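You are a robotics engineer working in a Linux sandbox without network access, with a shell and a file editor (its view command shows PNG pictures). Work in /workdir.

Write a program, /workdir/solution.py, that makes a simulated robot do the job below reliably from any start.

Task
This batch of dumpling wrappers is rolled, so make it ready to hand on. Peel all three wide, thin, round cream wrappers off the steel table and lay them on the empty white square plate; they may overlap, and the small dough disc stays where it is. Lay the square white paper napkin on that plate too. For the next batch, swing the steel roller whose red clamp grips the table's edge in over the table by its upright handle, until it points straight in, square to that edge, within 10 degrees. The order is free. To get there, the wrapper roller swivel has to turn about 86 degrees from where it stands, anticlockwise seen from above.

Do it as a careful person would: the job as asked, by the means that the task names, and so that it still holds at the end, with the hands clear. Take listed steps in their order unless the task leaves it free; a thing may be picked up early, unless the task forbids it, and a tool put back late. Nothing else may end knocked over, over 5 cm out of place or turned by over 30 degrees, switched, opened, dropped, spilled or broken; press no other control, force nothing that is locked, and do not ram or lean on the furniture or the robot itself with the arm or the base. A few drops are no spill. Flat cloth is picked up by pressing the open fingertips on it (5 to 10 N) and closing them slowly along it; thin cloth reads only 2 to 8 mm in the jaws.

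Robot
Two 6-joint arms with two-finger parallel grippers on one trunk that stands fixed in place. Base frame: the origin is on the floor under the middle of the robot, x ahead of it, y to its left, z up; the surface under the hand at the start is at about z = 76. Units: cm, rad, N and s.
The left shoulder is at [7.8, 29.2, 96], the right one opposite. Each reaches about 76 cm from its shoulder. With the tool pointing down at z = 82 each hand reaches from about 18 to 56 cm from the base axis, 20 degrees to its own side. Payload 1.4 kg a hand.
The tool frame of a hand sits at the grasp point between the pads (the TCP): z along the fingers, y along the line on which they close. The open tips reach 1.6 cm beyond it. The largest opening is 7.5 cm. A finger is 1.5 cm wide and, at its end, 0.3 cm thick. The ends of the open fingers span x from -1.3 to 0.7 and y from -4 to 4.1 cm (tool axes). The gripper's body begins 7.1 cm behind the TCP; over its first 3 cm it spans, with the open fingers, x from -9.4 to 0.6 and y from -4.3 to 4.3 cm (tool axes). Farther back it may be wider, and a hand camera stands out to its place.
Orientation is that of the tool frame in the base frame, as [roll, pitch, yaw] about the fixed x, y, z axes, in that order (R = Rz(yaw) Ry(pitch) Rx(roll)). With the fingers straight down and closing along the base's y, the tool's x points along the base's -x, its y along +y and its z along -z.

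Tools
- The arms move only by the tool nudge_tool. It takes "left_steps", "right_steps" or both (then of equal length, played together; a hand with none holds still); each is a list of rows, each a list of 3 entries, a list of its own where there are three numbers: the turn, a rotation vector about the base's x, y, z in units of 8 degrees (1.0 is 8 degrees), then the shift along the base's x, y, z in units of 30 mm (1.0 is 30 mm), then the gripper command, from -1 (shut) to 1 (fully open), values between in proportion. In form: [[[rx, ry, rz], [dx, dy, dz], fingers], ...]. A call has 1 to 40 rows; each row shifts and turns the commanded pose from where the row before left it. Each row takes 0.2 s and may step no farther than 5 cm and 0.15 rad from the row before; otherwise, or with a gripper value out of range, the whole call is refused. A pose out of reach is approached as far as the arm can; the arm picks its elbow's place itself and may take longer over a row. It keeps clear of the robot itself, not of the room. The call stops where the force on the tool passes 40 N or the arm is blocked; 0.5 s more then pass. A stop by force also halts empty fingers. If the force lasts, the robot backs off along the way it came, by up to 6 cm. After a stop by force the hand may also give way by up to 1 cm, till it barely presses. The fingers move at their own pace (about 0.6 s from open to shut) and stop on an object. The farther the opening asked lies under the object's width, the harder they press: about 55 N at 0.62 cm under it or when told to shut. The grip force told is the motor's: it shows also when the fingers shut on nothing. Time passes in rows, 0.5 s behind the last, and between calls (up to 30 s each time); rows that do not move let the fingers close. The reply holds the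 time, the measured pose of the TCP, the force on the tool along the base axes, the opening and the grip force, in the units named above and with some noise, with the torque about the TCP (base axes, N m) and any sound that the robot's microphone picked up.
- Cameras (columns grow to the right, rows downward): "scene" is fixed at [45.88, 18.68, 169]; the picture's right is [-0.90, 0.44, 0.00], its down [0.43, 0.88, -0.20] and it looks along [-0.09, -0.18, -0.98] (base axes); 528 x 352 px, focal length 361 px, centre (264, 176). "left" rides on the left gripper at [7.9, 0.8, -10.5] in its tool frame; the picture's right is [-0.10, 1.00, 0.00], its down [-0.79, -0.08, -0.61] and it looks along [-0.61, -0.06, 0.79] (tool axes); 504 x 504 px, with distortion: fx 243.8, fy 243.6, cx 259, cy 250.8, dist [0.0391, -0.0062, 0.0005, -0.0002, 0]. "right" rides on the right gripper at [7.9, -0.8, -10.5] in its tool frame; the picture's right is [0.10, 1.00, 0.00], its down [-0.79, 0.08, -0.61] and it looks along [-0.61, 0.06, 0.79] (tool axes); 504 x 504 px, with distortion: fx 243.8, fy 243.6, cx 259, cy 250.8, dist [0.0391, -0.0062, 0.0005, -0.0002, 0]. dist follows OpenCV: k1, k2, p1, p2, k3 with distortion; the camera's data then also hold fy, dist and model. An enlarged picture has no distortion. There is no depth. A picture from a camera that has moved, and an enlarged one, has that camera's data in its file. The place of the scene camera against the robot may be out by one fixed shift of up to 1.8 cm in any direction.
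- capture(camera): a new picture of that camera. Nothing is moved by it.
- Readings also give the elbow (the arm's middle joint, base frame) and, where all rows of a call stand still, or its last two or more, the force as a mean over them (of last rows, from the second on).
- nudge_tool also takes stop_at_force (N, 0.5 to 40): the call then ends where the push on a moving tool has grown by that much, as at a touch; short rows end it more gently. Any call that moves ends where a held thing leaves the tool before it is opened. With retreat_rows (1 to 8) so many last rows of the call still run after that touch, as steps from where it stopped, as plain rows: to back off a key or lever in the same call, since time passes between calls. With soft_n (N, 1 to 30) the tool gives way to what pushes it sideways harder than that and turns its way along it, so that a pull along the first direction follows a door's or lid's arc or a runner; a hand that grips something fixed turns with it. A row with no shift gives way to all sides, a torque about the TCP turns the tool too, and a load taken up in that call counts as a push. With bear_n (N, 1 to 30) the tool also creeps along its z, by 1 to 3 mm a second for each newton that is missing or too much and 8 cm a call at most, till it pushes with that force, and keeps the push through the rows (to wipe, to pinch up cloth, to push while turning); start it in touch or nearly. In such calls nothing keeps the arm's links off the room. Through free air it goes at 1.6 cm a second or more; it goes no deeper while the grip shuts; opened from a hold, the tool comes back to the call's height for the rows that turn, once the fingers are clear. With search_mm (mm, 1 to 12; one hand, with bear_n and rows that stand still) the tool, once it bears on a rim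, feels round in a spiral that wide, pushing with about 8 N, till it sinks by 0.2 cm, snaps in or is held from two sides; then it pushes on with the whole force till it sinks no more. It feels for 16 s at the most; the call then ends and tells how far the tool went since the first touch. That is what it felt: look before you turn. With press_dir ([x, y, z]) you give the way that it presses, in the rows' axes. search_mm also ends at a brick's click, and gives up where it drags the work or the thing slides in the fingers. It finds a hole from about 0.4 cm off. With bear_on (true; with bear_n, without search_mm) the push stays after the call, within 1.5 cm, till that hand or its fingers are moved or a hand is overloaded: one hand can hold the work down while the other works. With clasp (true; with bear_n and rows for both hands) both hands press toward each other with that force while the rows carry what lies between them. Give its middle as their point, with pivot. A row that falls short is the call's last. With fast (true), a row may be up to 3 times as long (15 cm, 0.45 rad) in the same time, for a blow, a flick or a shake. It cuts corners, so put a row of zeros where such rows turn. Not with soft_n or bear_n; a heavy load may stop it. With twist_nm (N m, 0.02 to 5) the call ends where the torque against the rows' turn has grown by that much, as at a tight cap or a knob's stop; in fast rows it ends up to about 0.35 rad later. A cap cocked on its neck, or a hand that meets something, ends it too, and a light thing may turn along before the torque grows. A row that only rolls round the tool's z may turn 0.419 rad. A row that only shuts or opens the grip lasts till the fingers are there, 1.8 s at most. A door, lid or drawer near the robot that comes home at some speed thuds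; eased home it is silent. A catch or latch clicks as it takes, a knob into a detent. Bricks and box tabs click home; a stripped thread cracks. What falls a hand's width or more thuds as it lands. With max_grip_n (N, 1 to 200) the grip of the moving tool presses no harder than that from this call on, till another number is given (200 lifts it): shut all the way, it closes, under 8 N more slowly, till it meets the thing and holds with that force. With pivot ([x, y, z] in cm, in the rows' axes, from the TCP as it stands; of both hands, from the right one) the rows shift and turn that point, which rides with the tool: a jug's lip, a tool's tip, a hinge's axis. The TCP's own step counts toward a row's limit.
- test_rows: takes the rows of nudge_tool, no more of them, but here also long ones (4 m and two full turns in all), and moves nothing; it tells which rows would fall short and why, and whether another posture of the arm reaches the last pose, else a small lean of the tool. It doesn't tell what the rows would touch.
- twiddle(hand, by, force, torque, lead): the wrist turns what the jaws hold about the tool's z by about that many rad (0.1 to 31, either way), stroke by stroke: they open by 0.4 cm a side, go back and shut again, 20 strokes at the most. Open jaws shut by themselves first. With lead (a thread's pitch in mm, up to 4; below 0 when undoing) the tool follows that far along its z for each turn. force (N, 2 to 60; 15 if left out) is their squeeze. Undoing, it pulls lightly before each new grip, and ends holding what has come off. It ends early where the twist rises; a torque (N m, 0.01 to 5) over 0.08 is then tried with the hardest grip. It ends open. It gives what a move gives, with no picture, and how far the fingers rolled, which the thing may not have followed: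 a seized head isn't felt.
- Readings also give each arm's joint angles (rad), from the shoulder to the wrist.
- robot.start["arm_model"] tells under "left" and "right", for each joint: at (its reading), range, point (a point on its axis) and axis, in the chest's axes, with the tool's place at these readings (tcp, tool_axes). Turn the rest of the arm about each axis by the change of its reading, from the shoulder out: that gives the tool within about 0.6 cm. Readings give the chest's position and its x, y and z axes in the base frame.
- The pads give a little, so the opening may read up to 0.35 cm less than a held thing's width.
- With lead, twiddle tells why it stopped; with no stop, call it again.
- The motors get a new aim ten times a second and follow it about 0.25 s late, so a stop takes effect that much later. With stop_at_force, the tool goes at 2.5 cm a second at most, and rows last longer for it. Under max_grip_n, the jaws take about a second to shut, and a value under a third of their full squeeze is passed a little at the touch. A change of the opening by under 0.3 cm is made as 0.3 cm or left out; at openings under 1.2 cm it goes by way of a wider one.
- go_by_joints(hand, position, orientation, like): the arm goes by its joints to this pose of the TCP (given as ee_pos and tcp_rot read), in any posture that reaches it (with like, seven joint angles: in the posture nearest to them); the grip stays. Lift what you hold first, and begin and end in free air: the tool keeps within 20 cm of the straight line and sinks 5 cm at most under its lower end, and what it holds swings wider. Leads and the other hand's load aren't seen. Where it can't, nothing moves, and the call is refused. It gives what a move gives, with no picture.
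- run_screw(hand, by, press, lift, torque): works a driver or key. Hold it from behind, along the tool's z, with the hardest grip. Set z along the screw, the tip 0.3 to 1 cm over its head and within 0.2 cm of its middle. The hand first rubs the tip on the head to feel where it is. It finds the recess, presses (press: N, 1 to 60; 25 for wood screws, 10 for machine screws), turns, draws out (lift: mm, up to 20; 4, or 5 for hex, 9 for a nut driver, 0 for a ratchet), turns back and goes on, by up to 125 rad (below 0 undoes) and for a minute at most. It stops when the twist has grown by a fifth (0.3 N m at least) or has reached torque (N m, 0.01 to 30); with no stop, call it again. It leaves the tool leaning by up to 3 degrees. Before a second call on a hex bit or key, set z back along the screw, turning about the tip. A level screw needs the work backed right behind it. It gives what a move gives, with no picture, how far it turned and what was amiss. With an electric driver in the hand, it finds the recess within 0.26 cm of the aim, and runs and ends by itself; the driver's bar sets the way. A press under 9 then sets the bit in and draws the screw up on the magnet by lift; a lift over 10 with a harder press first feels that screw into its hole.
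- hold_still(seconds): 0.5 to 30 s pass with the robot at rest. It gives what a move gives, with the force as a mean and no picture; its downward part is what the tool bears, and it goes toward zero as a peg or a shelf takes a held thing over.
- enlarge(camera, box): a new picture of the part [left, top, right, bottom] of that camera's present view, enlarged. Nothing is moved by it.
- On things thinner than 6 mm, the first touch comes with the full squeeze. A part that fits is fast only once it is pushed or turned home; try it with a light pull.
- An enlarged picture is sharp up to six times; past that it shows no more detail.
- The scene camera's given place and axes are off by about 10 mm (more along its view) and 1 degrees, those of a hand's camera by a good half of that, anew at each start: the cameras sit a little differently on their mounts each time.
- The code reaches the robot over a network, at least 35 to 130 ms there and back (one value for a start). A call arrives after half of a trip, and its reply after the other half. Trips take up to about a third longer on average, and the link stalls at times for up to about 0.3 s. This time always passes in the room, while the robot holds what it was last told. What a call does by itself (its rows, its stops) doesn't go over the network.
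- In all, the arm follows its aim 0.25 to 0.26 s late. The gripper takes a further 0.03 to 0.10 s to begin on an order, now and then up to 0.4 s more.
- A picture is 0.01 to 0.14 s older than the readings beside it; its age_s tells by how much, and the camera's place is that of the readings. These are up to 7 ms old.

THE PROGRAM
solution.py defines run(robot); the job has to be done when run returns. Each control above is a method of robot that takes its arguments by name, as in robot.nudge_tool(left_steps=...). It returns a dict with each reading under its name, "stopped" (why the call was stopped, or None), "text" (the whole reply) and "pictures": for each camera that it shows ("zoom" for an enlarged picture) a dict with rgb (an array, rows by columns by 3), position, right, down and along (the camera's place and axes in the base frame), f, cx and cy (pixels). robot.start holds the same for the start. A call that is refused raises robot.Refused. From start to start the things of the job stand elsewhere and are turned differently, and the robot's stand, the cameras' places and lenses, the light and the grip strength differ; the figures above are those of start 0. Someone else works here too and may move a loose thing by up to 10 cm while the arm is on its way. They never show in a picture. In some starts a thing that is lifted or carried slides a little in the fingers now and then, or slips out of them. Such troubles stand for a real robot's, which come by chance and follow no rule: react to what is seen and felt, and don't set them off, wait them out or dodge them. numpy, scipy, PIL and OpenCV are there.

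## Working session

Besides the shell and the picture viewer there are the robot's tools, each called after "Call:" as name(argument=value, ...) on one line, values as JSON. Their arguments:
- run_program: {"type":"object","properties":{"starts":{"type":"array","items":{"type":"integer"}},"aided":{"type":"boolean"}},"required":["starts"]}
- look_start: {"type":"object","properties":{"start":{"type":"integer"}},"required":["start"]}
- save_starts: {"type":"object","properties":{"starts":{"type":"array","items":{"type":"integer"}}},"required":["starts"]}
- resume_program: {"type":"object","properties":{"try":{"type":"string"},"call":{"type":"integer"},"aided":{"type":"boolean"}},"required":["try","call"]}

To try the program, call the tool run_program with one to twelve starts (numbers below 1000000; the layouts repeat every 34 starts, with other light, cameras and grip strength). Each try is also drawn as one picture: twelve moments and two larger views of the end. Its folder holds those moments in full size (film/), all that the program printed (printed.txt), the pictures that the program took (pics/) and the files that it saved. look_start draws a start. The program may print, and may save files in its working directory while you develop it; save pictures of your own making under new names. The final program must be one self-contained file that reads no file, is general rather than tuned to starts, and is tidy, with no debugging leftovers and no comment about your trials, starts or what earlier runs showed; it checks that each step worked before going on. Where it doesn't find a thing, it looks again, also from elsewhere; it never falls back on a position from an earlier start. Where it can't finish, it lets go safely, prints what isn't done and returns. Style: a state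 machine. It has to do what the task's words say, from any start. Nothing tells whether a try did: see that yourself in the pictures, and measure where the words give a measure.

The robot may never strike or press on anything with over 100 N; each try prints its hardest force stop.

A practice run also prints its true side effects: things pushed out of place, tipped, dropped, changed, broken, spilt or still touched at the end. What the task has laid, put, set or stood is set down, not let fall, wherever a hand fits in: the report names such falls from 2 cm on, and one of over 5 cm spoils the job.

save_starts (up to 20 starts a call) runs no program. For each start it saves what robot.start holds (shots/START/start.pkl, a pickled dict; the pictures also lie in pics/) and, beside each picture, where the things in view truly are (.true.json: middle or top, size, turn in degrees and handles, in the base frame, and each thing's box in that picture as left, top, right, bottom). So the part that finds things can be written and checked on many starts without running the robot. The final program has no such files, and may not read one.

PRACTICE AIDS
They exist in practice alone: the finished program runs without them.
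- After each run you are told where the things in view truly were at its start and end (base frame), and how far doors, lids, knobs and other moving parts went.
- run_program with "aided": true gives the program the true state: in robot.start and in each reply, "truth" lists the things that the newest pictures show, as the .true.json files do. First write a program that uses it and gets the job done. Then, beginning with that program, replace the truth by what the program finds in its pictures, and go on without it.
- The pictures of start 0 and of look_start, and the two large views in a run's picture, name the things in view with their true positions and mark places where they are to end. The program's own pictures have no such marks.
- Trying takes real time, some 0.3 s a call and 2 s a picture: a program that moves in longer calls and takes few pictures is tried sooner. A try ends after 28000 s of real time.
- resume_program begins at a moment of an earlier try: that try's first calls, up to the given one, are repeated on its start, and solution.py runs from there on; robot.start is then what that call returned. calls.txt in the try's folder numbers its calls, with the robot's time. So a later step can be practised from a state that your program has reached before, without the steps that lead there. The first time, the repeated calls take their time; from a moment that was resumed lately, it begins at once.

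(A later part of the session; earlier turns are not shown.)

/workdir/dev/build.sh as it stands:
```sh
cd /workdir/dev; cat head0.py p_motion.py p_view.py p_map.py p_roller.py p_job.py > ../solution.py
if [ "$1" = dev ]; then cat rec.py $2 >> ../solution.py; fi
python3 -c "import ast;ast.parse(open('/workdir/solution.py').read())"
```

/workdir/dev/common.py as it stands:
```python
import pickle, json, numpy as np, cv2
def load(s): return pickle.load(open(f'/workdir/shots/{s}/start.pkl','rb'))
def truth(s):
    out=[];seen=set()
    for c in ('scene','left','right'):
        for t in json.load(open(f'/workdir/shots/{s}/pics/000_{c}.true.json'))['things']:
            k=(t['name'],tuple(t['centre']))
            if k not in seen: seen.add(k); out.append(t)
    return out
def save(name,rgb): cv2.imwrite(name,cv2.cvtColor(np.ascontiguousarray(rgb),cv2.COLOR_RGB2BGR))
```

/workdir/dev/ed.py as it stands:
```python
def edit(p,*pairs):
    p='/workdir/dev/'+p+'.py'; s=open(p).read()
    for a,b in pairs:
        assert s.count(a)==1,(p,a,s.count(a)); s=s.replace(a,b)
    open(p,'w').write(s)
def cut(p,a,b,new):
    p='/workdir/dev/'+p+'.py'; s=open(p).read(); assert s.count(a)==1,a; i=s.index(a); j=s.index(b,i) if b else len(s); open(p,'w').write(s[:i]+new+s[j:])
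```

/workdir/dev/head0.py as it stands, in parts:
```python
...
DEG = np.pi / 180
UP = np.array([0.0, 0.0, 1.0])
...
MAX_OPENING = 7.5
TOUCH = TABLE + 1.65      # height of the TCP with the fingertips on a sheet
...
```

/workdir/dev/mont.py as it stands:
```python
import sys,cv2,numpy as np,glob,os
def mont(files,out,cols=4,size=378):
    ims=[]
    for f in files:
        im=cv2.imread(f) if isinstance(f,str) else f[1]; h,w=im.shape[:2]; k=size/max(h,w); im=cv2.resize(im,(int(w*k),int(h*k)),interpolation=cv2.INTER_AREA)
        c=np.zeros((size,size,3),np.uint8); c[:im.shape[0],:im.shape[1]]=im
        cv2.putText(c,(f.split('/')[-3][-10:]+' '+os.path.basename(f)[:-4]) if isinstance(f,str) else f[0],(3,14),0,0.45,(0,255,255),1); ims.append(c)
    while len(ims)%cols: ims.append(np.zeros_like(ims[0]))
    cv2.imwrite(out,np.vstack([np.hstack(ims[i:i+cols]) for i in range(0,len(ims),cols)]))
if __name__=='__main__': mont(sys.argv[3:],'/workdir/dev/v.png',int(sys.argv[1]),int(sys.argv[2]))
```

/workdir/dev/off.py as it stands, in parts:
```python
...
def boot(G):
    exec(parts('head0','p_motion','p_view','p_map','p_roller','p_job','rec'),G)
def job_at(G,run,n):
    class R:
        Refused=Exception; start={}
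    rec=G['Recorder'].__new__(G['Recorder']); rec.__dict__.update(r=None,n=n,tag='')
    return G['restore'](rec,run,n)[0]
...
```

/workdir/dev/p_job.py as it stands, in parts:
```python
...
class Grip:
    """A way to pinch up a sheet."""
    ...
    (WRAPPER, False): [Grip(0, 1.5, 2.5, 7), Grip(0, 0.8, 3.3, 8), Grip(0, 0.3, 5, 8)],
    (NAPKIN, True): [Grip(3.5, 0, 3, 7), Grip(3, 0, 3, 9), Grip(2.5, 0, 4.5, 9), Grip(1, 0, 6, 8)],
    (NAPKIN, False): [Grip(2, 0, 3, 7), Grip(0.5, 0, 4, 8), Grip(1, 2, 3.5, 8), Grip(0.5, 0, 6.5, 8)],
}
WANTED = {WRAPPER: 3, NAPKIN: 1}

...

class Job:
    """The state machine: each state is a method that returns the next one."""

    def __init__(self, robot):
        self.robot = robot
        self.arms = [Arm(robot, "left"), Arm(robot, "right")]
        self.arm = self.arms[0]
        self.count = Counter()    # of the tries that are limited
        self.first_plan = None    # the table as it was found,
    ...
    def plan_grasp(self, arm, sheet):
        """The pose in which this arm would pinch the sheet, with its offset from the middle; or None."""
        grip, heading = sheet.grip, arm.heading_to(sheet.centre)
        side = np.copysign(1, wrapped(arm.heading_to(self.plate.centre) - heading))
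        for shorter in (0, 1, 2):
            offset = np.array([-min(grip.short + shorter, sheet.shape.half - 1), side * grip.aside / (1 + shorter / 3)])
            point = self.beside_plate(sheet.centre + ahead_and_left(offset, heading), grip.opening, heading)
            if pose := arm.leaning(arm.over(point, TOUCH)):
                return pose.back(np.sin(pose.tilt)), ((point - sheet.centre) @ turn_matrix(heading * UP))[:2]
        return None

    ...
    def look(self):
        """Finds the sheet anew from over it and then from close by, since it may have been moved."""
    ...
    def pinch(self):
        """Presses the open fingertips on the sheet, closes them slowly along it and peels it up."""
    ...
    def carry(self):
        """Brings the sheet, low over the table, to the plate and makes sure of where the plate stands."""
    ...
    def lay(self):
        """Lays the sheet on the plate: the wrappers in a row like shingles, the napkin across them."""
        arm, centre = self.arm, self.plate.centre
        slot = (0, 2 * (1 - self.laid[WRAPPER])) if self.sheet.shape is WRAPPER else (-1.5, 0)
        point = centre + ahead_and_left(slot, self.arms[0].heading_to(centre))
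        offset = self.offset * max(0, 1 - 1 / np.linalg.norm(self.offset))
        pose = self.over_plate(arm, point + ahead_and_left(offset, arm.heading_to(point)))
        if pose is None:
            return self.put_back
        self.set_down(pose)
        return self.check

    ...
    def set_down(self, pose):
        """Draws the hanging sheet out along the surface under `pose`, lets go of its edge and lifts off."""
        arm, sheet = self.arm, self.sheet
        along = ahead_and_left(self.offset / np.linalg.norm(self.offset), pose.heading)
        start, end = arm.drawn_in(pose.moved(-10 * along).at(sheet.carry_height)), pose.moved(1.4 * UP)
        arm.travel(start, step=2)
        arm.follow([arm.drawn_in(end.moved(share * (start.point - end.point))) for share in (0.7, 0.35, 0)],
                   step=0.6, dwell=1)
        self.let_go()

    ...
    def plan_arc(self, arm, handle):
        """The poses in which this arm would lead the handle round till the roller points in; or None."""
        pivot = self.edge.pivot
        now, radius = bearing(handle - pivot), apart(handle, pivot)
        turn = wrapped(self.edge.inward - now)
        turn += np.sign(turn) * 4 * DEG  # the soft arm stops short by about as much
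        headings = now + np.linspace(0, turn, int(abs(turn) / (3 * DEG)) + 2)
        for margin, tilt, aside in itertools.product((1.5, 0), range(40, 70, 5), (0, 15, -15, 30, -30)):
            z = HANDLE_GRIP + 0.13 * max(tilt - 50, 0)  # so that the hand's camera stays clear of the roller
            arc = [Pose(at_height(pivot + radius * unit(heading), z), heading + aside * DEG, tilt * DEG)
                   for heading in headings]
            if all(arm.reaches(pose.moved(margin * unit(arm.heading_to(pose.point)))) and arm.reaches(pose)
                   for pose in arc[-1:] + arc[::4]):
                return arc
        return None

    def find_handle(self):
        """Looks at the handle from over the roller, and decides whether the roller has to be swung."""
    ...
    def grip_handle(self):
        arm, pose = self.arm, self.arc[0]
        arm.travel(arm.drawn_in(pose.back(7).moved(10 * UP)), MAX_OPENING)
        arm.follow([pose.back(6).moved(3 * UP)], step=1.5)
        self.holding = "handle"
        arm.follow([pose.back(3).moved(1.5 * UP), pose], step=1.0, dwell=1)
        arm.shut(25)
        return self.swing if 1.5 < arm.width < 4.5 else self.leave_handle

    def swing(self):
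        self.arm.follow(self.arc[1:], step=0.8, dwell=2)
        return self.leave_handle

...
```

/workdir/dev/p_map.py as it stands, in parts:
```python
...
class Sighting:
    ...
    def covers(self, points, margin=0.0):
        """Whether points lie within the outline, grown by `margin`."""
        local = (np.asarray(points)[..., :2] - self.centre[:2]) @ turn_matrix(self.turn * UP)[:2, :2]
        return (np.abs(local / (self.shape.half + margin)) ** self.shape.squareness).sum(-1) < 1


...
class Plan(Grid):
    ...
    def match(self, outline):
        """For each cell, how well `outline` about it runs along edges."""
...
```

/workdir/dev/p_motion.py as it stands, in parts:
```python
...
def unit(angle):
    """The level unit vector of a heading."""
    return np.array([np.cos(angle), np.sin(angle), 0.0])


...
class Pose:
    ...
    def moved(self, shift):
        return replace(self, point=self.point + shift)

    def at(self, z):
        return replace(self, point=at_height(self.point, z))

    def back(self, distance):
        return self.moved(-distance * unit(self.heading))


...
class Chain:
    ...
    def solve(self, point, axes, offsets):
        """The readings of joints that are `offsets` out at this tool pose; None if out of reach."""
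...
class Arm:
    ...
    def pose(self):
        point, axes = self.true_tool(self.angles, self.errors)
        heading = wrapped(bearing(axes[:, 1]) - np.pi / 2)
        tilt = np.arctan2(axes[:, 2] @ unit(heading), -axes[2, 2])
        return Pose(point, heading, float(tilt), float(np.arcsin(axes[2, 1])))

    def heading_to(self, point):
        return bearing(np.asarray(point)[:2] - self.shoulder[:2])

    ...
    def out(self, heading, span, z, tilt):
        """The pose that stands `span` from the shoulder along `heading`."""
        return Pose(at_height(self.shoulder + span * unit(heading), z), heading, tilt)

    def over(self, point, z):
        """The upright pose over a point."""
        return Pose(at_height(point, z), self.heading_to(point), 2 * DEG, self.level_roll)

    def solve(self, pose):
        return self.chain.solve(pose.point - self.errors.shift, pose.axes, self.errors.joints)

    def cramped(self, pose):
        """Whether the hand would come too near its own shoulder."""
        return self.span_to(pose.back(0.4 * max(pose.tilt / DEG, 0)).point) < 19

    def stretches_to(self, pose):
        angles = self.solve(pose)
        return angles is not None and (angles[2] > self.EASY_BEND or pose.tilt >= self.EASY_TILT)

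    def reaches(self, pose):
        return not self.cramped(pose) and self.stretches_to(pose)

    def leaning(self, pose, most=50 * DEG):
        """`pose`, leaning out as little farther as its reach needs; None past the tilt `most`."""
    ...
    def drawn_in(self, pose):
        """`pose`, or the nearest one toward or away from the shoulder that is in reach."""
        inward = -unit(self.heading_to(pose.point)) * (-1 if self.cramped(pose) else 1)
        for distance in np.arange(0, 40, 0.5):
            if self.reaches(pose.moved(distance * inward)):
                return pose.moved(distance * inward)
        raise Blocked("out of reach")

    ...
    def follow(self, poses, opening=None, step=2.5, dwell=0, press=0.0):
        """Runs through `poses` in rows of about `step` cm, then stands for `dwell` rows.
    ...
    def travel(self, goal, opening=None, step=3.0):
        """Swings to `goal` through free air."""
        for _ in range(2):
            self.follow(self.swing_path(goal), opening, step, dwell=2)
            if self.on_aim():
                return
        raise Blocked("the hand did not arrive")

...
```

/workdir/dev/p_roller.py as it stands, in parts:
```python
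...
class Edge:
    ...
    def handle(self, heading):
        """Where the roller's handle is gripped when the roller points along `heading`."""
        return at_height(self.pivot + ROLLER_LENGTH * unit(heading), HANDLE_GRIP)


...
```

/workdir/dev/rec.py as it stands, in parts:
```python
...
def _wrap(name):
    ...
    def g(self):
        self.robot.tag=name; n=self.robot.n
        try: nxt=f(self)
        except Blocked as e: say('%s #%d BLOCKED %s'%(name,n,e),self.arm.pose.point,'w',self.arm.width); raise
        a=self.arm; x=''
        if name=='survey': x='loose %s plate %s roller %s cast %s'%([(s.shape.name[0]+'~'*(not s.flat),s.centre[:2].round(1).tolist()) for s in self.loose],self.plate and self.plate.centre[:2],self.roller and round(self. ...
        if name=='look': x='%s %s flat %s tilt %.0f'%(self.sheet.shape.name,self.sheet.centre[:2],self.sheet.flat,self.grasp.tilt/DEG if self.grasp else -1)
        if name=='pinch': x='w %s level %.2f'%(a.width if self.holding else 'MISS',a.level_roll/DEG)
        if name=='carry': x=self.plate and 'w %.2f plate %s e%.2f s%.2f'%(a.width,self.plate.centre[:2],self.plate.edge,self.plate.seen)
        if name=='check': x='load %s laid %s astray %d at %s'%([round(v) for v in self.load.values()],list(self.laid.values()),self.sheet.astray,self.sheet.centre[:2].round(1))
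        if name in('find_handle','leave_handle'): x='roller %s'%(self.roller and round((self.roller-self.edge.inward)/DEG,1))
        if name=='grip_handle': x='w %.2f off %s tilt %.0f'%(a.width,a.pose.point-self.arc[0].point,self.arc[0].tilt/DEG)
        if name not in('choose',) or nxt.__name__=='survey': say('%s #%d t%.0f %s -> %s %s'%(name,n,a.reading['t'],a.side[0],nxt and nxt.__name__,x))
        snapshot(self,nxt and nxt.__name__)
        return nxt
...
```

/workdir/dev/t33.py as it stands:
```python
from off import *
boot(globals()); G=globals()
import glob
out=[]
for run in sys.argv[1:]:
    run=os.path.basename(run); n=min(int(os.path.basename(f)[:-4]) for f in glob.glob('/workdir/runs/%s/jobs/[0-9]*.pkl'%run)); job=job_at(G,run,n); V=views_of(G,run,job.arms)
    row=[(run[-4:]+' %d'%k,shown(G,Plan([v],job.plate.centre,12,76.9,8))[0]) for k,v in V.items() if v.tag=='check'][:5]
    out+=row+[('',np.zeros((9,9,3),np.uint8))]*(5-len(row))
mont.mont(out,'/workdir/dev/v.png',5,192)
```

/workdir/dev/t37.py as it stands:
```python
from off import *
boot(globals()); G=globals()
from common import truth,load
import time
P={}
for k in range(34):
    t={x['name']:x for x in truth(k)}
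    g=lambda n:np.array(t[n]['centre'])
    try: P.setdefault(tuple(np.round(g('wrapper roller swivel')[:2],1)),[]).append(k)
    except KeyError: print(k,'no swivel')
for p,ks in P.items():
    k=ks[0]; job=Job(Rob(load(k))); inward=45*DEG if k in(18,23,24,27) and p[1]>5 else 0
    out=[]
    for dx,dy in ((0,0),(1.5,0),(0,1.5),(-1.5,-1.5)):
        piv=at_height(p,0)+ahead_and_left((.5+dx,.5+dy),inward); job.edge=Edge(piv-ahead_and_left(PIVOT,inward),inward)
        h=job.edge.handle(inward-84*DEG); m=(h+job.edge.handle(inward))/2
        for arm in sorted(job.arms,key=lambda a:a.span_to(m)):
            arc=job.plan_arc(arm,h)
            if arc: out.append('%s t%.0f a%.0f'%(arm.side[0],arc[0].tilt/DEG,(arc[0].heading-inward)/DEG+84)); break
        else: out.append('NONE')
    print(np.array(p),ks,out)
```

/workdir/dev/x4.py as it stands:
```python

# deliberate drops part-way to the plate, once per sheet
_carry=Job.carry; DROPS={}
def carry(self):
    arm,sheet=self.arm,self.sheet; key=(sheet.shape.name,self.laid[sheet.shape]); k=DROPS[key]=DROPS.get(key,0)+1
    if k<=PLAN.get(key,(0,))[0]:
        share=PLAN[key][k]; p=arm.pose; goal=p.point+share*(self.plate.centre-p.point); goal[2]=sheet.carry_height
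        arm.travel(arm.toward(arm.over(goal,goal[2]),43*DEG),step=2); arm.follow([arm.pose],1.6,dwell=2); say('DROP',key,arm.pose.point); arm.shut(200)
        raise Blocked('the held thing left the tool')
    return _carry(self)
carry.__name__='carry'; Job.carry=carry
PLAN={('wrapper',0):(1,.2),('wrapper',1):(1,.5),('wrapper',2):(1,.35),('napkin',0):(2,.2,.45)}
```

Call:
resume_program(try="023_start2059", call=117, aided=true)

```text
start 2059: the program ran to its end; ended at 262 s after 25 calls; force stops 0; side effects: none; picture: runs/028_start2059/film.png
truly, at the start (base frame, cm): finished dumpling wrapper middle [64.0, 31.0, 76.1], its own corners [[61.2, 33.9, 76.1], [61.2, 28.3, 76.1], [66.9, 28.0, 76.1], [66.8, 33.7, 76.1]], 100% lying open; plate of wrappers middle [48.8, 11.0, 77.0], turned -68.0 degrees; finished dumpling wrapper middle [52.0, 31.0, 76.1], its own corners [[49.1, 33.9, 76.1], [49.2, 28.2, 76.1], [55.0, 28.0, 76.1], [54.9, 33.9, 76.1]], 100% lying open; finished dumpling wrapper middle [70.0, 19.0, 76.1], its own corners [[67.2, 22.0, 76.1], [66.9, 16.1, 76.1], [73.1, 16.5, 76.1], [73.0, 21.8, 76.1]], 100% lying open; paper napkin middle [70.0, 2.0, 76.1], its own corners [[63.9, 5.5, 76.0], [65.9, -3.7, 76.0], [75.5, -1.9, 76.0], [73.7, 7.4, 76.1]], 100% lying open; wrapper roller swivel middle [42.6, -12.1, 78.1], turned to 0.0 degrees (shut 0.0, open 360.0); wrapper roller middle [44.0, -25.6, 78.0], turned to 0.0 degrees (shut 0.0, open 360.0); wrapper roller handle middle [45.8, -38.0, 81.7], turned to -0.0 degrees (shut 0.0, open 30.0); dough disc middle [50.0, -4.0, 76.5]; dough piece middle [75.2, -17.9, 77.2]
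truly, at the end (base frame, cm): finished dumpling wrapper middle [48.6, 10.4, 77.3], its own corners [[47.1, 13.7, 77.0], [45.7, 9.3, 76.9], [49.2, 7.4, 76.9], [52.2, 11.3, 77.0]], 88% lying open; plate of wrappers middle [48.8, 11.0, 77.0], turned -68.0 degrees; finished dumpling wrapper middle [48.2, 9.3, 77.9], its own corners [[46.2, 12.4, 77.2], [45.6, 9.0, 78.0], [49.0, 6.8, 76.9], [51.6, 10.5, 77.3]], 80% lying open; finished dumpling wrapper middle [48.9, 12.7, 77.0], its own corners [[45.4, 14.7, 76.9], [46.7, 9.6, 76.9], [52.6, 11.1, 76.9], [51.0, 16.2, 76.9]], 100% lying open; paper napkin middle [47.1, 11.0, 78.2], its own corners [[43.2, 14.7, 78.9], [41.6, 7.4, 80.0], [51.1, 5.9, 78.4], [51.7, 15.2, 77.2]], 89% lying open; wrapper roller swivel middle [42.6, -12.1, 78.1], turned to 0.0 degrees (shut 0.0, open 360.0); dough disc middle [50.0, -4.0, 76.5]; wrapper roller handle middle [45.8, -38.0, 81.7], turned to -0.0 degrees (shut 0.0, open 30.0); wrapper roller middle [44.0, -25.6, 78.0], turned to 0.0 degrees (shut 0.0, open 360.0); dough piece middle [77.9, 9.9, 77.2]; dough piece middle [81.1, 3.1, 77.2]; dough piece middle [83.2, 9.6, 77.2]; dough piece middle [82.0, 20.8, 77.1]; dough piece middle [82.3, -0.4, 77.2]; dough piece middle [84.1, 4.9, 77.2]; dough piece middle [83.3, 23.7, 77.2]
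truly, parts that move: wrapper roller swivel turns from 0 (shut) to 360 (open) degrees: 0 at the start, 0 to 0 on the way, 0 at the end; wrapper roller turns from 0 (shut) to 360 (open) degrees: 0 at the start, 0 to 0 on the way, 0 at the end; wrapper roller handle turns from 0 (shut) to 30 (open) degrees: -0 at the start, -0 to -0 on the way, -0 at the end
VAR (0, 3.9, 0, 2, 13, 1.0) off [-3.85 -0.  ] misses 0 open 0.89 top 80.0 [-1.28 -0.28  0.2 ]
```

Call:
resume_program(try="023_start2059", call=117, aided=true)

```text
start 2059: the program ran to its end; ended at 258 s after 25 calls; force stops 0; side effects: none; picture: runs/029_start2059/film.png
truly, at the start (base frame, cm): finished dumpling wrapper middle [64.0, 31.0, 76.1], its own corners [[61.2, 33.9, 76.1], [61.2, 28.3, 76.1], [66.9, 28.0, 76.1], [66.8, 33.7, 76.1]], 100% lying open; plate of wrappers middle [48.8, 11.0, 77.0], turned -68.0 degrees; finished dumpling wrapper middle [52.0, 31.0, 76.1], its own corners [[49.1, 33.9, 76.1], [49.2, 28.2, 76.1], [55.0, 28.0, 76.1], [54.9, 33.9, 76.1]], 100% lying open; finished dumpling wrapper middle [70.0, 19.0, 76.1], its own corners [[67.2, 22.0, 76.1], [66.9, 16.1, 76.1], [73.1, 16.5, 76.1], [73.0, 21.8, 76.1]], 100% lying open; paper napkin middle [70.0, 2.0, 76.1], its own corners [[63.9, 5.5, 76.0], [65.9, -3.7, 76.0], [75.5, -1.9, 76.0], [73.7, 7.4, 76.1]], 100% lying open; wrapper roller swivel middle [42.6, -12.1, 78.1], turned to 0.0 degrees (shut 0.0, open 360.0); wrapper roller middle [44.0, -25.6, 78.0], turned to 0.0 degrees (shut 0.0, open 360.0); wrapper roller handle middle [45.8, -38.0, 81.7], turned to -0.0 degrees (shut 0.0, open 30.0); dough disc middle [50.0, -4.0, 76.5]; dough piece middle [75.2, -17.9, 77.2]
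truly, at the end (base frame, cm): finished dumpling wrapper middle [48.6, 10.4, 77.3], its own corners [[47.1, 13.7, 77.0], [45.7, 9.3, 77.0], [49.2, 7.4, 76.9], [52.2, 11.3, 77.0]], 88% lying open; plate of wrappers middle [48.8, 11.0, 77.0], turned -68.0 degrees; finished dumpling wrapper middle [48.2, 9.3, 77.9], its own corners [[46.2, 12.4, 77.2], [45.6, 9.0, 78.0], [49.0, 6.8, 76.9], [51.6, 10.5, 77.3]], 80% lying open; finished dumpling wrapper middle [48.9, 12.7, 77.0], its own corners [[45.4, 14.7, 76.9], [46.7, 9.6, 76.9], [52.6, 11.1, 76.9], [51.0, 16.2, 76.9]], 100% lying open; paper napkin middle [45.9, 10.2, 78.4], its own corners [[42.7, 14.6, 78.9], [40.4, 6.4, 78.2], [45.5, 8.4, 79.0], [49.5, 13.3, 77.2]], 74% lying open; wrapper roller swivel middle [42.6, -12.1, 78.1], turned to 0.0 degrees (shut 0.0, open 360.0); dough disc middle [50.0, -4.0, 76.5]; wrapper roller handle middle [45.8, -38.0, 81.7], turned to -0.0 degrees (shut 0.0, open 30.0); wrapper roller middle [44.0, -25.6, 78.0], turned to 0.0 degrees (shut 0.0, open 360.0); dough piece middle [77.9, 9.9, 77.2]; dough piece middle [81.1, 3.1, 77.2]; dough piece middle [83.2, 9.6, 77.2]; dough piece middle [82.0, 20.8, 77.1]; dough piece middle [82.3, -0.4, 77.2]; dough piece middle [84.1, 4.9, 77.2]; dough piece middle [85.3, 12.1, 77.3]
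truly, parts that move: wrapper roller swivel turns from 0 (shut) to 360 (open) degrees: 0 at the start, 0 to 0 on the way, 0 at the end; wrapper roller turns from 0 (shut) to 360 (open) degrees: 0 at the start, 0 to 0 on the way, 0 at the end; wrapper roller handle turns from 0 (shut) to 30 (open) degrees: -0 at the start, -0 to -0 on the way, -0 at the end
VAR (0, 2.7, 2.6, 2, 13, 1.0) off [-2.7  2.6] misses 0 open 0.74 top 80.1 [-2.47 -1.07  0.4 ]
```

```bash
cd /workdir/dev; cat > /tmp/e5.py <<'EOF'
import sys; sys.path.insert(0,'/workdir/dev')
from ed import *
edit('p_job',
('[Grip(3.5, 0, 3, 7), Grip(3, 0, 3, 9), Grip(2.5, 0, 4.5, 9), Grip(1, 0, 6, 8)]','[Grip(3.8, 0, 2, 7), Grip(3.3, 0, 2.3, 8), Grip(3, 0, 3.3, 9), Grip(2, 0, 5, 8)]'),
('else (-1.5, 0)','else (-0.5, 0)'),
('''        start, end = arm.drawn_in(pose.moved(-10 * along).at(sheet.carry_height)), pose.moved(1.4 * UP)
''','''        start, end = arm.drawn_in(pose.moved(-(sheet.hang + 5) * along).at(sheet.carry_height)), pose.moved(1.2 * UP)
'''))
edit('rec',("            return r\n","            if r.get('truth'): s.truth=r['truth']\n            return r\n"),
("        if name in('find_handle'","        if name=='check' and self.robot.__dict__.get('truth'): x+=' open %s'%[round(100*t['lies_open']) for t in self.robot.truth if 'lies_open' in t and self.plate.covers(t['centre'])]\n        if name in('find_handle'"))
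EOF
python3 /tmp/e5.py; sh build.sh dev; cat > show.sh <<'EOF'
cd /workdir; for d in runs/$1*; do echo "== $d"; grep -v "^   " $d/out.txt | grep -v "^lay.*-> check\|^swing.*leave\|^finish\|^look.*-> pinch.*True\|^carry.*-> lay\|^grip_handle.*swing\|^leave_h\|^survey #0\|^find_handle.*grip_h" | sed 's/ -> / >/; s/ flat True//; s/  */ /g; s/ astray 0//; s/ at \[[^]]*\]//' | cut -c1-${2:-170}; done
EOF
```

```text
(no output)
```

Call:
run_program(starts=[2049,2058,2064,2063], aided=true)

```text
start 2049: the program ran to its end; ended at 336 s after 207 calls; force stops 0; side effects: none; picture: runs/030_start2049/film.png
truly, at the start (base frame, cm): finished dumpling wrapper middle [64.0, 36.0, 76.1], its own corners [[61.2, 38.9, 76.1], [61.2, 33.3, 76.1], [66.9, 33.0, 76.1], [66.8, 38.8, 76.1]], 100% lying open; plate of wrappers middle [50.5, 19.1, 77.0], turned 99.0 degrees; finished dumpling wrapper middle [52.0, 36.0, 76.1], its own corners [[49.1, 38.9, 76.1], [49.2, 33.2, 76.1], [55.0, 33.0, 76.1], [54.9, 38.9, 76.1]], 100% lying open; finished dumpling wrapper middle [70.0, 24.0, 76.1], its own corners [[67.2, 27.0, 76.1], [66.9, 21.1, 76.1], [73.1, 21.5, 76.1], [73.0, 26.8, 76.1]], 100% lying open; paper napkin middle [70.0, 7.0, 76.1], its own corners [[63.9, 10.5, 76.0], [65.9, 1.3, 76.0], [75.5, 3.1, 76.0], [73.7, 12.4, 76.1]], 100% lying open; wrapper roller swivel middle [42.6, -7.1, 78.1], turned to 0.0 degrees (shut 0.0, open 360.0); dough disc middle [50.0, 1.0, 76.5]; wrapper roller middle [44.1, -20.6, 78.0], turned to 0.0 degrees (shut 0.0, open 360.0); wrapper roller handle middle [45.8, -33.0, 81.7], turned to -0.0 degrees (shut 0.0, open 30.0)
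truly, at the end (base frame, cm): plate of wrappers middle [50.5, 19.1, 77.0], turned 99.0 degrees; finished dumpling wrapper middle [51.1, 19.0, 77.7], its own corners [[48.9, 21.5, 77.2], [48.7, 16.8, 78.9], [51.9, 19.0, 77.2], [54.4, 20.6, 76.9]], 73% lying open; finished dumpling wrapper middle [49.3, 18.2, 77.0], its own corners [[46.0, 19.7, 76.9], [46.8, 16.1, 76.9], [52.8, 17.0, 76.9], [51.6, 21.2, 76.9]], 88% lying open; paper napkin middle [49.9, 18.4, 78.2], its own corners [[44.1, 20.4, 78.7], [45.9, 13.8, 77.4], [54.7, 14.7, 77.1], [52.9, 23.6, 76.8]], 87% lying open; wrapper roller swivel middle [42.6, -7.1, 78.1], turned to 0.0 degrees (shut 0.0, open 360.0); wrapper roller handle middle [45.8, -33.0, 81.7], turned to -0.0 degrees (shut 0.0, open 30.0); wrapper roller middle [44.1, -20.6, 78.0], turned to 0.0 degrees (shut 0.0, open 360.0)
truly, parts that move: wrapper roller swivel turns from 0 (shut) to 360 (open) degrees: 0 at the start, 0 to 0 on the way, 0 at the end; wrapper roller turns from 0 (shut) to 360 (open) degrees: 0 at the start, 0 to 0 on the way, 0 at the end; wrapper roller handle turns from 0 (shut) to 30 (open) degrees: -0 at the start, -0 to -0 on the way, -0 at the end
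Stopped in grip_handle: out of reach
Stopped in grip_handle: out of reach
Stopped in grip_handle: out of reach
Stopped in grip_handle: out of reach
Stopped in grip_handle: out of reach
Stopped in grip_handle: out of reach
Stopped in grip_handle: out of reach
Stopped in grip_handle: out of reach
Not done: the roller not seen to point straight in.

start 2058: the program ran to its end; ended at 383 s after 224 calls; force stops 0; side effects: none; picture: runs/030_start2058/film.png
truly, at the start (base frame, cm): finished dumpling wrapper middle [19.8, 70.7, 76.1], its own corners [[15.8, 70.8, 76.1], [19.8, 66.8, 76.1], [23.9, 70.7, 76.1], [19.9, 74.7, 76.1]], 100% lying open; plate of wrappers middle [22.9, 49.4, 77.0], turned -139.0 degrees; finished dumpling wrapper middle [11.3, 62.2, 76.1], its own corners [[7.2, 62.2, 76.1], [11.3, 58.3, 76.1], [15.6, 62.2, 76.1], [11.3, 66.3, 76.1]], 100% lying open; finished dumpling wrapper middle [32.5, 66.5, 76.1], its own corners [[28.4, 66.6, 76.1], [32.4, 62.3, 76.1], [36.5, 66.9, 76.1], [32.6, 70.6, 76.1]], 100% lying open; paper napkin middle [44.5, 54.5, 76.1], its own corners [[37.8, 52.6, 76.0], [45.7, 47.5, 76.0], [51.2, 55.6, 76.0], [43.3, 60.9, 76.1]], 100% lying open; wrapper roller swivel middle [35.2, 25.1, 78.1], turned to 0.0 degrees (shut 0.0, open 360.0); dough disc middle [34.6, 36.0, 76.5]; wrapper roller middle [45.7, 16.6, 78.0], turned to 0.0 degrees (shut 0.0, open 360.0); wrapper roller handle middle [55.8, 9.1, 81.7], turned to -0.0 degrees (shut 0.0, open 30.0); dough piece middle [44.5, 65.6, 77.2]; dough piece middle [51.6, 63.0, 77.2]; dough piece middle [48.5, 69.1, 77.2]; dough piece middle [52.4, 66.5, 77.2]; dough piece middle [61.4, 46.9, 77.3]; dough piece middle [61.3, 51.7, 77.2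]; dough piece middle [62.3, 44.1, 77.2]
truly, at the end (base frame, cm): plate of wrappers middle [22.9, 49.4, 77.0], turned -139.0 degrees; paper napkin middle [23.1, 49.5, 78.1], its own corners [[18.9, 44.8, 77.0], [26.1, 44.0, 79.9], [28.5, 53.2, 78.7], [19.3, 54.2, 77.0]], 89% lying open; wrapper roller swivel middle [35.1, 25.8, 78.1], turned to 85.9 degrees (shut 0.0, open 360.0); dough disc middle [34.6, 36.0, 76.5]; wrapper roller middle [44.3, 35.7, 78.0], turned to -1073.7 degrees (shut 0.0, open 360.0); wrapper roller handle middle [52.6, 45.2, 81.7], turned to -0.0 degrees (shut 0.0, open 30.0); dough piece middle [44.5, 65.6, 77.2]; dough piece middle [51.6, 63.0, 77.2]; dough piece middle [48.5, 69.1, 77.2]; dough piece middle [55.0, 61.5, 77.2]; dough piece middle [39.7, 76.3, 77.1]; dough piece middle [52.4, 66.5, 77.2]; dough piece middle [48.2, 72.4, 77.3]; dough piece middle [38.6, 79.2, 77.2]; dough piece middle [61.4, 46.9, 77.3]; dough piece middle [55.4, 65.6, 77.2]
truly, parts that move: wrapper roller swivel turns from 0 (shut) to 360 (open) degrees: 0 at the start, -2.5 to 85.9 on the way, 85.9 at the end; wrapper roller turns from 0 (shut) to 360 (open) degrees: 0 at the start, -1073.7 to 30.2 on the way, -1073.7 at the end; wrapper roller handle turns from 0 (shut) to 30 (open) degrees: -0 at the start, -0 to -0 on the way, -0 at the end
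Stopped in pinch: stopped in row 7 (left hand): the held thing left the tool; the commanded pose is now the measured one
Done.

start 2064: the program ran to its end; ended at 318 s after 176 calls; force stops 0; side effects: none; picture: runs/030_start2064/film.png
truly, at the start (base frame, cm): finished dumpling wrapper middle [19.8, 70.7, 76.1], its own corners [[15.8, 70.8, 76.1], [19.8, 66.8, 76.1], [23.9, 70.7, 76.1], [19.9, 74.7, 76.1]], 100% lying open; plate of wrappers middle [23.1, 47.6, 77.0], turned 20.0 degrees; finished dumpling wrapper middle [11.3, 62.2, 76.1], its own corners [[7.2, 62.2, 76.1], [11.3, 58.3, 76.1], [15.6, 62.2, 76.1], [11.3, 66.3, 76.1]], 100% lying open; finished dumpling wrapper middle [32.5, 66.5, 76.1], its own corners [[28.4, 66.6, 76.1], [32.4, 62.3, 76.1], [36.5, 66.9, 76.1], [32.6, 70.6, 76.1]], 100% lying open; paper napkin middle [44.5, 54.5, 76.1], its own corners [[37.8, 52.6, 76.0], [45.7, 47.5, 76.0], [51.2, 55.6, 76.0], [43.3, 60.9, 76.1]], 100% lying open; wrapper roller swivel middle [35.2, 25.1, 78.1], turned to 0.0 degrees (shut 0.0, open 360.0); dough disc middle [34.6, 36.0, 76.5]; wrapper roller middle [45.7, 16.6, 78.0], turned to 0.0 degrees (shut 0.0, open 360.0); wrapper roller handle middle [55.8, 9.1, 81.7], turned to -0.0 degrees (shut 0.0, open 30.0); dough piece middle [44.5, 65.6, 77.2]; dough piece middle [51.6, 63.0, 77.2]; dough piece middle [61.4, 46.9, 77.3]; dough piece middle [62.3, 44.1, 77.2]; dough piece middle [55.0, 61.5, 77.2]; dough piece middle [61.3, 51.7, 77.2]; dough piece middle [48.5, 69.1, 77.2]
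truly, at the end (base frame, cm): plate of wrappers middle [23.1, 47.6, 77.0], turned 20.0 degrees; finished dumpling wrapper middle [22.2, 48.2, 76.9], its own corners [[18.2, 48.3, 76.9], [22.1, 44.0, 76.9], [26.1, 48.7, 76.9], [22.4, 52.3, 76.9]], 100% lying open; paper napkin middle [23.2, 47.2, 78.0], its own corners [[18.9, 42.4, 77.1], [25.8, 41.7, 80.1], [28.8, 50.5, 78.1], [19.7, 52.2, 76.9]], 89% lying open; wrapper roller swivel middle [35.1, 25.8, 78.1], turned to 85.6 degrees (shut 0.0, open 360.0); dough disc middle [34.6, 36.0, 76.5]; wrapper roller middle [44.4, 35.6, 78.0], turned to -1066.7 degrees (shut 0.0, open 360.0); wrapper roller handle middle [52.7, 45.1, 81.7], turned to -0.0 degrees (shut 0.0, open 30.0); dough piece middle [44.5, 65.6, 77.2]; dough piece middle [51.6, 63.0, 77.2]; dough piece middle [48.5, 69.1, 77.2]; dough piece middle [55.0, 61.5, 77.2]; dough piece middle [39.7, 76.3, 77.1]; dough piece middle [52.4, 66.5, 77.2]; dough piece middle [48.2, 72.4, 77.3]; dough piece middle [61.4, 46.9, 77.3]; dough piece middle [38.6, 79.2, 77.2]
truly, parts that move: wrapper roller swivel turns from 0 (shut) to 360 (open) degrees: 0 at the start, -2.3 to 85.6 on the way, 85.6 at the end; wrapper roller turns from 0 (shut) to 360 (open) degrees: 0 at the start, -1066.7 to 28.3 on the way, -1066.7 at the end; wrapper roller handle turns from 0 (shut) to 30 (open) degrees: -0 at the start, -0 to -0 on the way, -0 at the end
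Stopped in pinch: stopped in row 6 (left hand): the held thing left the tool; the commanded pose is now the measured one
Done.

start 2063: the program ran to its end; ended at 334 s after 183 calls; force stops 0; side effects: none; picture: runs/030_start2063/film.png
truly, at the start (base frame, cm): finished dumpling wrapper middle [23.3, 67.2, 76.1], its own corners [[19.3, 67.2, 76.1], [23.3, 63.3, 76.1], [27.5, 67.1, 76.1], [23.4, 71.1, 76.1]], 100% lying open; plate of wrappers middle [25.5, 41.4, 77.0], turned -129.0 degrees; finished dumpling wrapper middle [14.8, 58.7, 76.1], its own corners [[10.7, 58.7, 76.1], [14.8, 54.7, 76.1], [19.1, 58.7, 76.1], [14.8, 62.7, 76.1]], 100% lying open; finished dumpling wrapper middle [36.1, 62.9, 76.1], its own corners [[32.0, 63.1, 76.1], [35.9, 58.7, 76.1], [40.0, 63.4, 76.1], [36.2, 67.1, 76.1]], 100% lying open; paper napkin middle [48.1, 51.0, 76.1], its own corners [[41.3, 49.1, 76.0], [49.2, 44.0, 76.0], [54.7, 52.1, 76.0], [46.9, 57.3, 76.1]], 100% lying open; wrapper roller swivel middle [38.7, 21.6, 78.1], turned to 0.0 degrees (shut 0.0, open 360.0); dough disc middle [38.2, 32.5, 76.5]; dough piece middle [48.0, 62.1, 77.2]; wrapper roller middle [49.2, 13.1, 78.0], turned to 0.0 degrees (shut 0.0, open 360.0); dough piece middle [55.2, 59.5, 77.2]; dough piece middle [58.5, 57.9, 77.2]; dough piece middle [64.9, 43.3, 77.3]; dough piece middle [52.0, 65.6, 77.2]; dough piece middle [56.0, 62.9, 77.2]; dough piece middle [64.8, 48.2, 77.2]; dough piece middle [65.9, 40.5, 77.2]
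truly, at the end (base frame, cm): plate of wrappers middle [25.5, 41.4, 77.0], turned -129.0 degrees; wrapper roller swivel middle [38.7, 22.2, 78.1], turned to 86.1 degrees (shut 0.0, open 360.0); dough disc middle [38.2, 32.5, 76.5]; wrapper roller middle [47.9, 32.1, 78.0], turned to -1080.4 degrees (shut 0.0, open 360.0); dough piece middle [48.0, 62.1, 77.2]; wrapper roller handle middle [56.1, 41.7, 81.7], turned to -0.0 degrees (shut 0.0, open 30.0); dough piece middle [43.3, 72.8, 77.1]; dough piece middle [55.2, 59.5, 77.2]; dough piece middle [52.0, 65.6, 77.2]; dough piece middle [42.1, 75.7, 77.2]; dough piece middle [51.7, 68.9, 77.3]; dough piece middle [45.9, 74.3, 77.2]; dough piece middle [56.0, 62.9, 77.2]; dough piece middle [58.5, 57.9, 77.2]; dough piece middle [59.0, 62.0, 77.2]; dough piece middle [54.4, 70.0, 77.1]
truly, parts that move: wrapper roller swivel turns from 0 (shut) to 360 (open) degrees: 0 at the start, -2.3 to 86.1 on the way, 86.1 at the end; wrapper roller turns from 0 (shut) to 360 (open) degrees: 0 at the start, -1080.4 to 28.2 on the way, -1080.4 at the end; wrapper roller handle turns from 0 (shut) to 30 (open) degrees: -0 at the start, -0 to -0 on the way, -0 at the end
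Stopped in pinch: stopped in row 4 (left hand): the held thing left the tool; the commanded pose is now the measured one
Done.
```

```bash
cd /workdir/dev; sh show.sh 030 125 | grep -v "grip_handle.*BLOCK\|^recover.*choose" | sed 's/; the commanded.*//; s/ t[0-9]* [lr] / /'; python3 t33.py ../runs/030*
```

```text
== runs/030_start2049
pinch #40 >carry w 0.27 level -0.10
check #61 >choose load [38, 0] laid [1] open [86]
pinch #67 >carry w 0.2 level 0.80
check #88 >choose load [42, 0] laid [2] open [83, 86]
pinch #98 >choose w MISS level 0.96
pinch #118 >choose w MISS level 0.39
pinch #138 >carry w 0.16 level 0.60
check #159 >choose load [52, 0] laid [3] open [86, 73, 88]
pinch #169 >carry w 0.16 level 0.60
check #182 >choose load [0, 79] laid [3, 1] open [82, 73, 88, 87]
== runs/030_start2058
pinch #40 >carry w 0.24 level 0.80
check #61 >choose load [44, 0] laid [1] open [97]
pinch #67 >choose w MISS level 1.78
pinch #87 BLOCKED stopped in row 7 (left hand): the held thing left the tool
pinch #106 >carry w 0.24 level 1.17
check #127 >choose load [50, 0] laid [2] open [67, 100]
pinch #137 >choose w MISS level 1.88
pinch #157 >carry w 0.21 level 1.62
check #178 >choose load [55, 0] laid [3] open [75, 80, 100]
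pinch #194 >carry w 0.14 level 1.62
check #207 >choose load [0, 91] laid [3, 1] open [75, 83, 100, 89]
find_handle #220 >choose roller 2.3
== runs/030_start2063
pinch #41 >carry w 0.25 level 1.36
check #62 >choose load [46, 0] laid [1] open [100]
pinch #70 >carry w 0.18 level 1.19
check #91 >choose load [54, 0] laid [2] open [90, 100]
pinch #97 BLOCKED stopped in row 4 (left hand): the held thing left the tool
recover #112 >check 
check #114 >choose load [54, 0] laid [2] astray 1 open [90, 100]
pinch #122 >carry w 0.23 level 1.10
check #143 >choose load [70, 0] laid [3] open [87, 80, 100]
pinch #153 >carry w 0.16 level 1.10
check #166 >choose load [1, 88] laid [3, 1] open [87, 80, 100, 89]
find_handle #179 >choose roller 2.7
== runs/030_start2064
pinch #40 >carry w 0.25 level 1.36
check #61 >choose load [45, 0] laid [1] open [98]
pinch #69 >carry w 0.16 level 1.01
check #90 >choose load [55, 0] laid [2] open [100, 100]
pinch #96 BLOCKED stopped in row 6 (left hand): the held thing left the tool
pinch #115 >carry w 0.2 level 1.58
check #136 >choose load [65, 0] laid [3] open [100, 84, 100]
pinch #146 >carry w 0.15 level 1.58
check #159 >choose load [1, 88] laid [3, 1] open [100, 85, 100, 89]
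find_handle #172 >choose roller 2.1
```

View /workdir/dev/v.png

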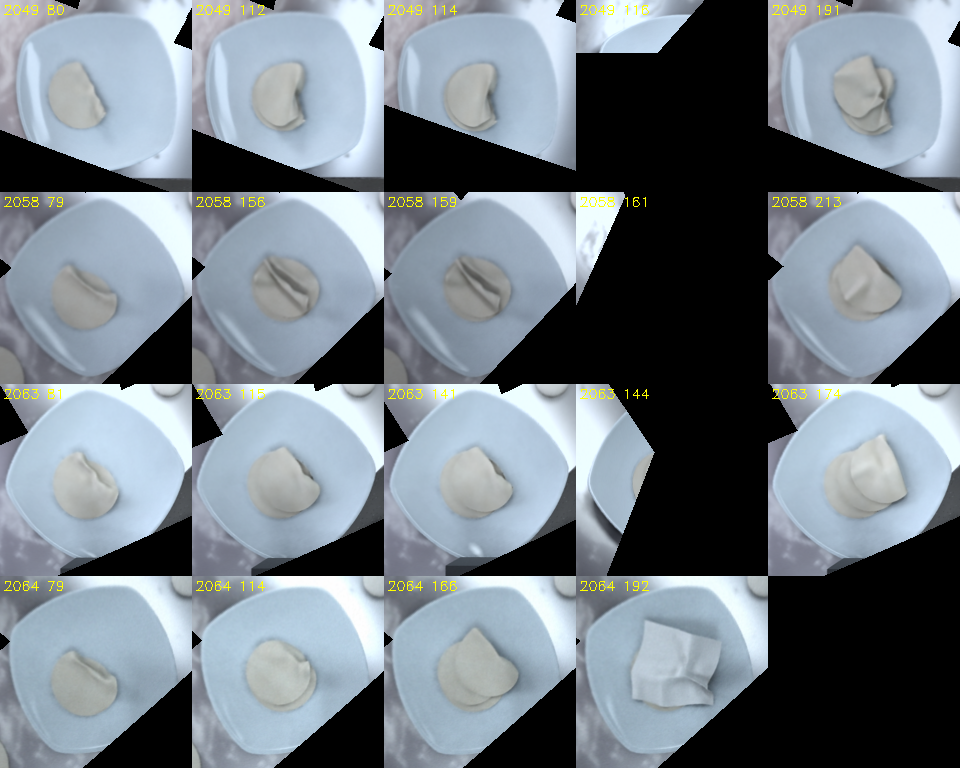

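```bash
cd /workdir/dev; cat > t39.py <<'EOF'
import glob,re,sys,collections
R=collections.defaultdict(list)
for d in sorted(sum([glob.glob('/workdir/runs/%s*'%a) for a in sys.argv[1:]],[])):
    L=[l for l in open(d+'/out.txt') if not l.startswith('   ')]; miss=0
    for a,b in zip(L,L[1:]):
        m=re.match(r'look.*-> pinch (\w+).*flat True tilt (\d+)',a)
        if m and b.startswith('pinch'):
            ok='-> carry' in b; t=int(m[2]); R[m[1],min(miss,2),0 if t<5 else 10 if t<18 else 20 if t<30 else 35].append(ok); miss=0 if ok else miss+1
for k in sorted(R): print(k,sum(R[k]),len(R[k]))
EOF
python3 t39.py 022 023 030; cat > t40.py <<'EOF'
from off import *
boot(globals()); G=globals()
import glob
ns=sorted(int(os.path.basename(f)[:-4]) for f in glob.glob('/workdir/runs/030_start2049/jobs/[0-9]*.pkl'))
job=job_at(G,'030_start2049',[n for n in ns if n>183][0]); arm=job.arm; p=job.arc[0]; print(arm.side,p.point,p.heading/DEG,p.tilt/DEG, arm.pose.point)
for q in (p.back(7).moved(10*UP),p.back(6).moved(3*UP),p.back(3).moved(1.5*UP),p): s=arm.solve(q); print(arm.reaches(q),arm.cramped(q),s)
print(arm.chain.limits.T)
EOF
python3 t40.py
```

```text
('napkin', 0, 0) 6 6
('napkin', 0, 35) 8 8
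('wrapper', 0, 0) 11 25
('wrapper', 0, 10) 2 2
('wrapper', 0, 20) 7 7
('wrapper', 0, 35) 8 8
('wrapper', 1, 0) 7 14
('wrapper', 2, 0) 7 8Traceback (most recent call last):
  File "/workdir/dev/t40.py", line 5, in <module>
    job=job_at(G,'030_start2049',[n for n in ns if n>183][0]); arm=job.arm; p=job.arc[0]; print(arm.side,p.point,p.heading/DEG,p.tilt/DEG, arm.pose.point)
                                                                              ~~~~~~~^^^
TypeError: 'NoneType' object is not subscriptable
```

```bash
cd /workdir/dev; sed -i 's/if n>183/if n>185/' t40.py; grep -a "find_handle" ../runs/030_start2049/out.txt | head -2; python3 t40.py
```

```text
find_handle #184 t320 r -> grip_handle roller -83.0
find_handle #192 t322 r -> grip_handle roller -83.1
right [ 45.68 -34.01  84.3 ] -83.02298297294928 59.99999999999999 [ 38.25 -30.37  98.77]
False False None
False False None
True False [0.27 0.73 1.52 1.18 2.54 1.91]
True False [0.2  0.72 1.62 0.99 2.56 1.77]
[[-2.51 -1.47  0.5  -1.47  0.1  -1.99]
 [ 2.95  1.99  2.98  1.47  3.04  1.99]]
```

```bash
cd /workdir/dev; cat > /tmp/e6.py <<'EOF'
import sys; sys.path.insert(0,'/workdir/dev')
from ed import *
edit('p_job',
('''            if all(arm.reaches(pose.moved(margin * unit(arm.heading_to(pose.point)))) and arm.reaches(pose)
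                   for pose in arc[-1:] + arc[::4]):
''','''            farthest = [pose.moved(margin * unit(arm.heading_to(pose.point))) for pose in (arc[-1], arc[0])]
            if all(map(arm.reaches, farthest + way_in(arc[0]) + arc[::3])):
'''),
('''        arm, pose = self.arm, self.arc[0]
        arm.travel(arm.drawn_in(pose.back(7).moved(10 * UP)), MAX_OPENING)
        arm.follow([pose.back(6).moved(3 * UP)], step=1.5)
        self.holding = "handle"
        arm.follow([pose.back(3).moved(1.5 * UP), pose], step=1.0, dwell=1)
''','''        """Comes down behind the handle, and slides the open fingers round it."""
        arm, (above, behind, near) = self.arm, way_in(self.arc[0])
        arm.travel(above, MAX_OPENING)
        arm.follow([behind], step=1.5)
        self.holding = "handle"
        arm.follow([near, self.arc[0]], step=1.0, dwell=1)
'''),
('''class Job:''','''def way_in(grasp):
    """The poses that lead to a grasp of the roller's handle."""
    return [grasp.back(back).moved(up * UP) for back, up in ((7, 10), (6, 3), (3, 1.5))]


class Job:'''),
('''            if pose := arm.leaning(arm.over(point, TOUCH)):
''','''            if pose := arm.leaning(arm.slanted(arm.over(point, TOUCH), PINCH_TILT)):
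'''),
('WANTED = {','PINCH_TILT = 18 * DEG  # slanted fingertips catch a flat sheet better than upright ones\nWANTED = {'))
edit('p_motion',
('''    def stretches_to(self, pose):''','''    def slanted(self, pose, tilt):
        """`pose`, leaning out by `tilt` or by as much of it as leaves the hand room."""
        while tilt > pose.tilt and self.cramped(replace(pose, tilt=tilt).back(1)):
            tilt -= 2 * DEG
        return replace(pose, tilt=max(tilt, pose.tilt))

    def stretches_to(self, pose):'''))
EOF
python3 /tmp/e6.py; time python3 t37.py; sh build.sh dev
```

```text
[ 37.6 -12.1] [0, 1, 4, 5, 11, 13, 15, 22, 26, 28, 29, 30] ['r t40 a0', 'r t45 a0', 'r t45 a0', 'r t40 a0']
[ 42.6 -12.1] [2, 19, 32] ['r t55 a0', 'r t60 a0', 'r t55 a0', 'r t50 a0']
[ 37.6 -17.1] [3, 10, 14, 20] ['r t40 a0', 'r t40 a0', 'r t40 a0', 'r t40 a0']
[37.6 -7.1] [6, 7, 8, 16, 25, 31] ['r t45 a15', 'r t50 a0', 'r t45 a15', 'r t40 a0']
[42.6 -7.1] [9] ['r t60 a15', 'r t65 a15', 'r t60 a15', 'r t55 a15']
[ 32.6 -12.1] [12, 17, 21, 33] ['r t40 a0', 'r t40 a0', 'r t40 a0', 'r t40 a0']
[35.2 25.1] [18, 24] ['l t40 a0', 'l t40 a0', 'l t40 a0', 'l t40 a0']
[38.7 21.6] [23] ['l t40 a0', 'l t40 a0', 'l t40 a0', 'l t40 a0']
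[38.7 14.5] [27] ['l t40 a0', 'l t40 a15', 'l t40 a0', 'l t45 a0']
real	0m1.964s
user	0m2.030s
sys	0m0.044s
```

```bash
cd /workdir/dev; sh build.sh dev x4.py
```

```text
(no output)
```

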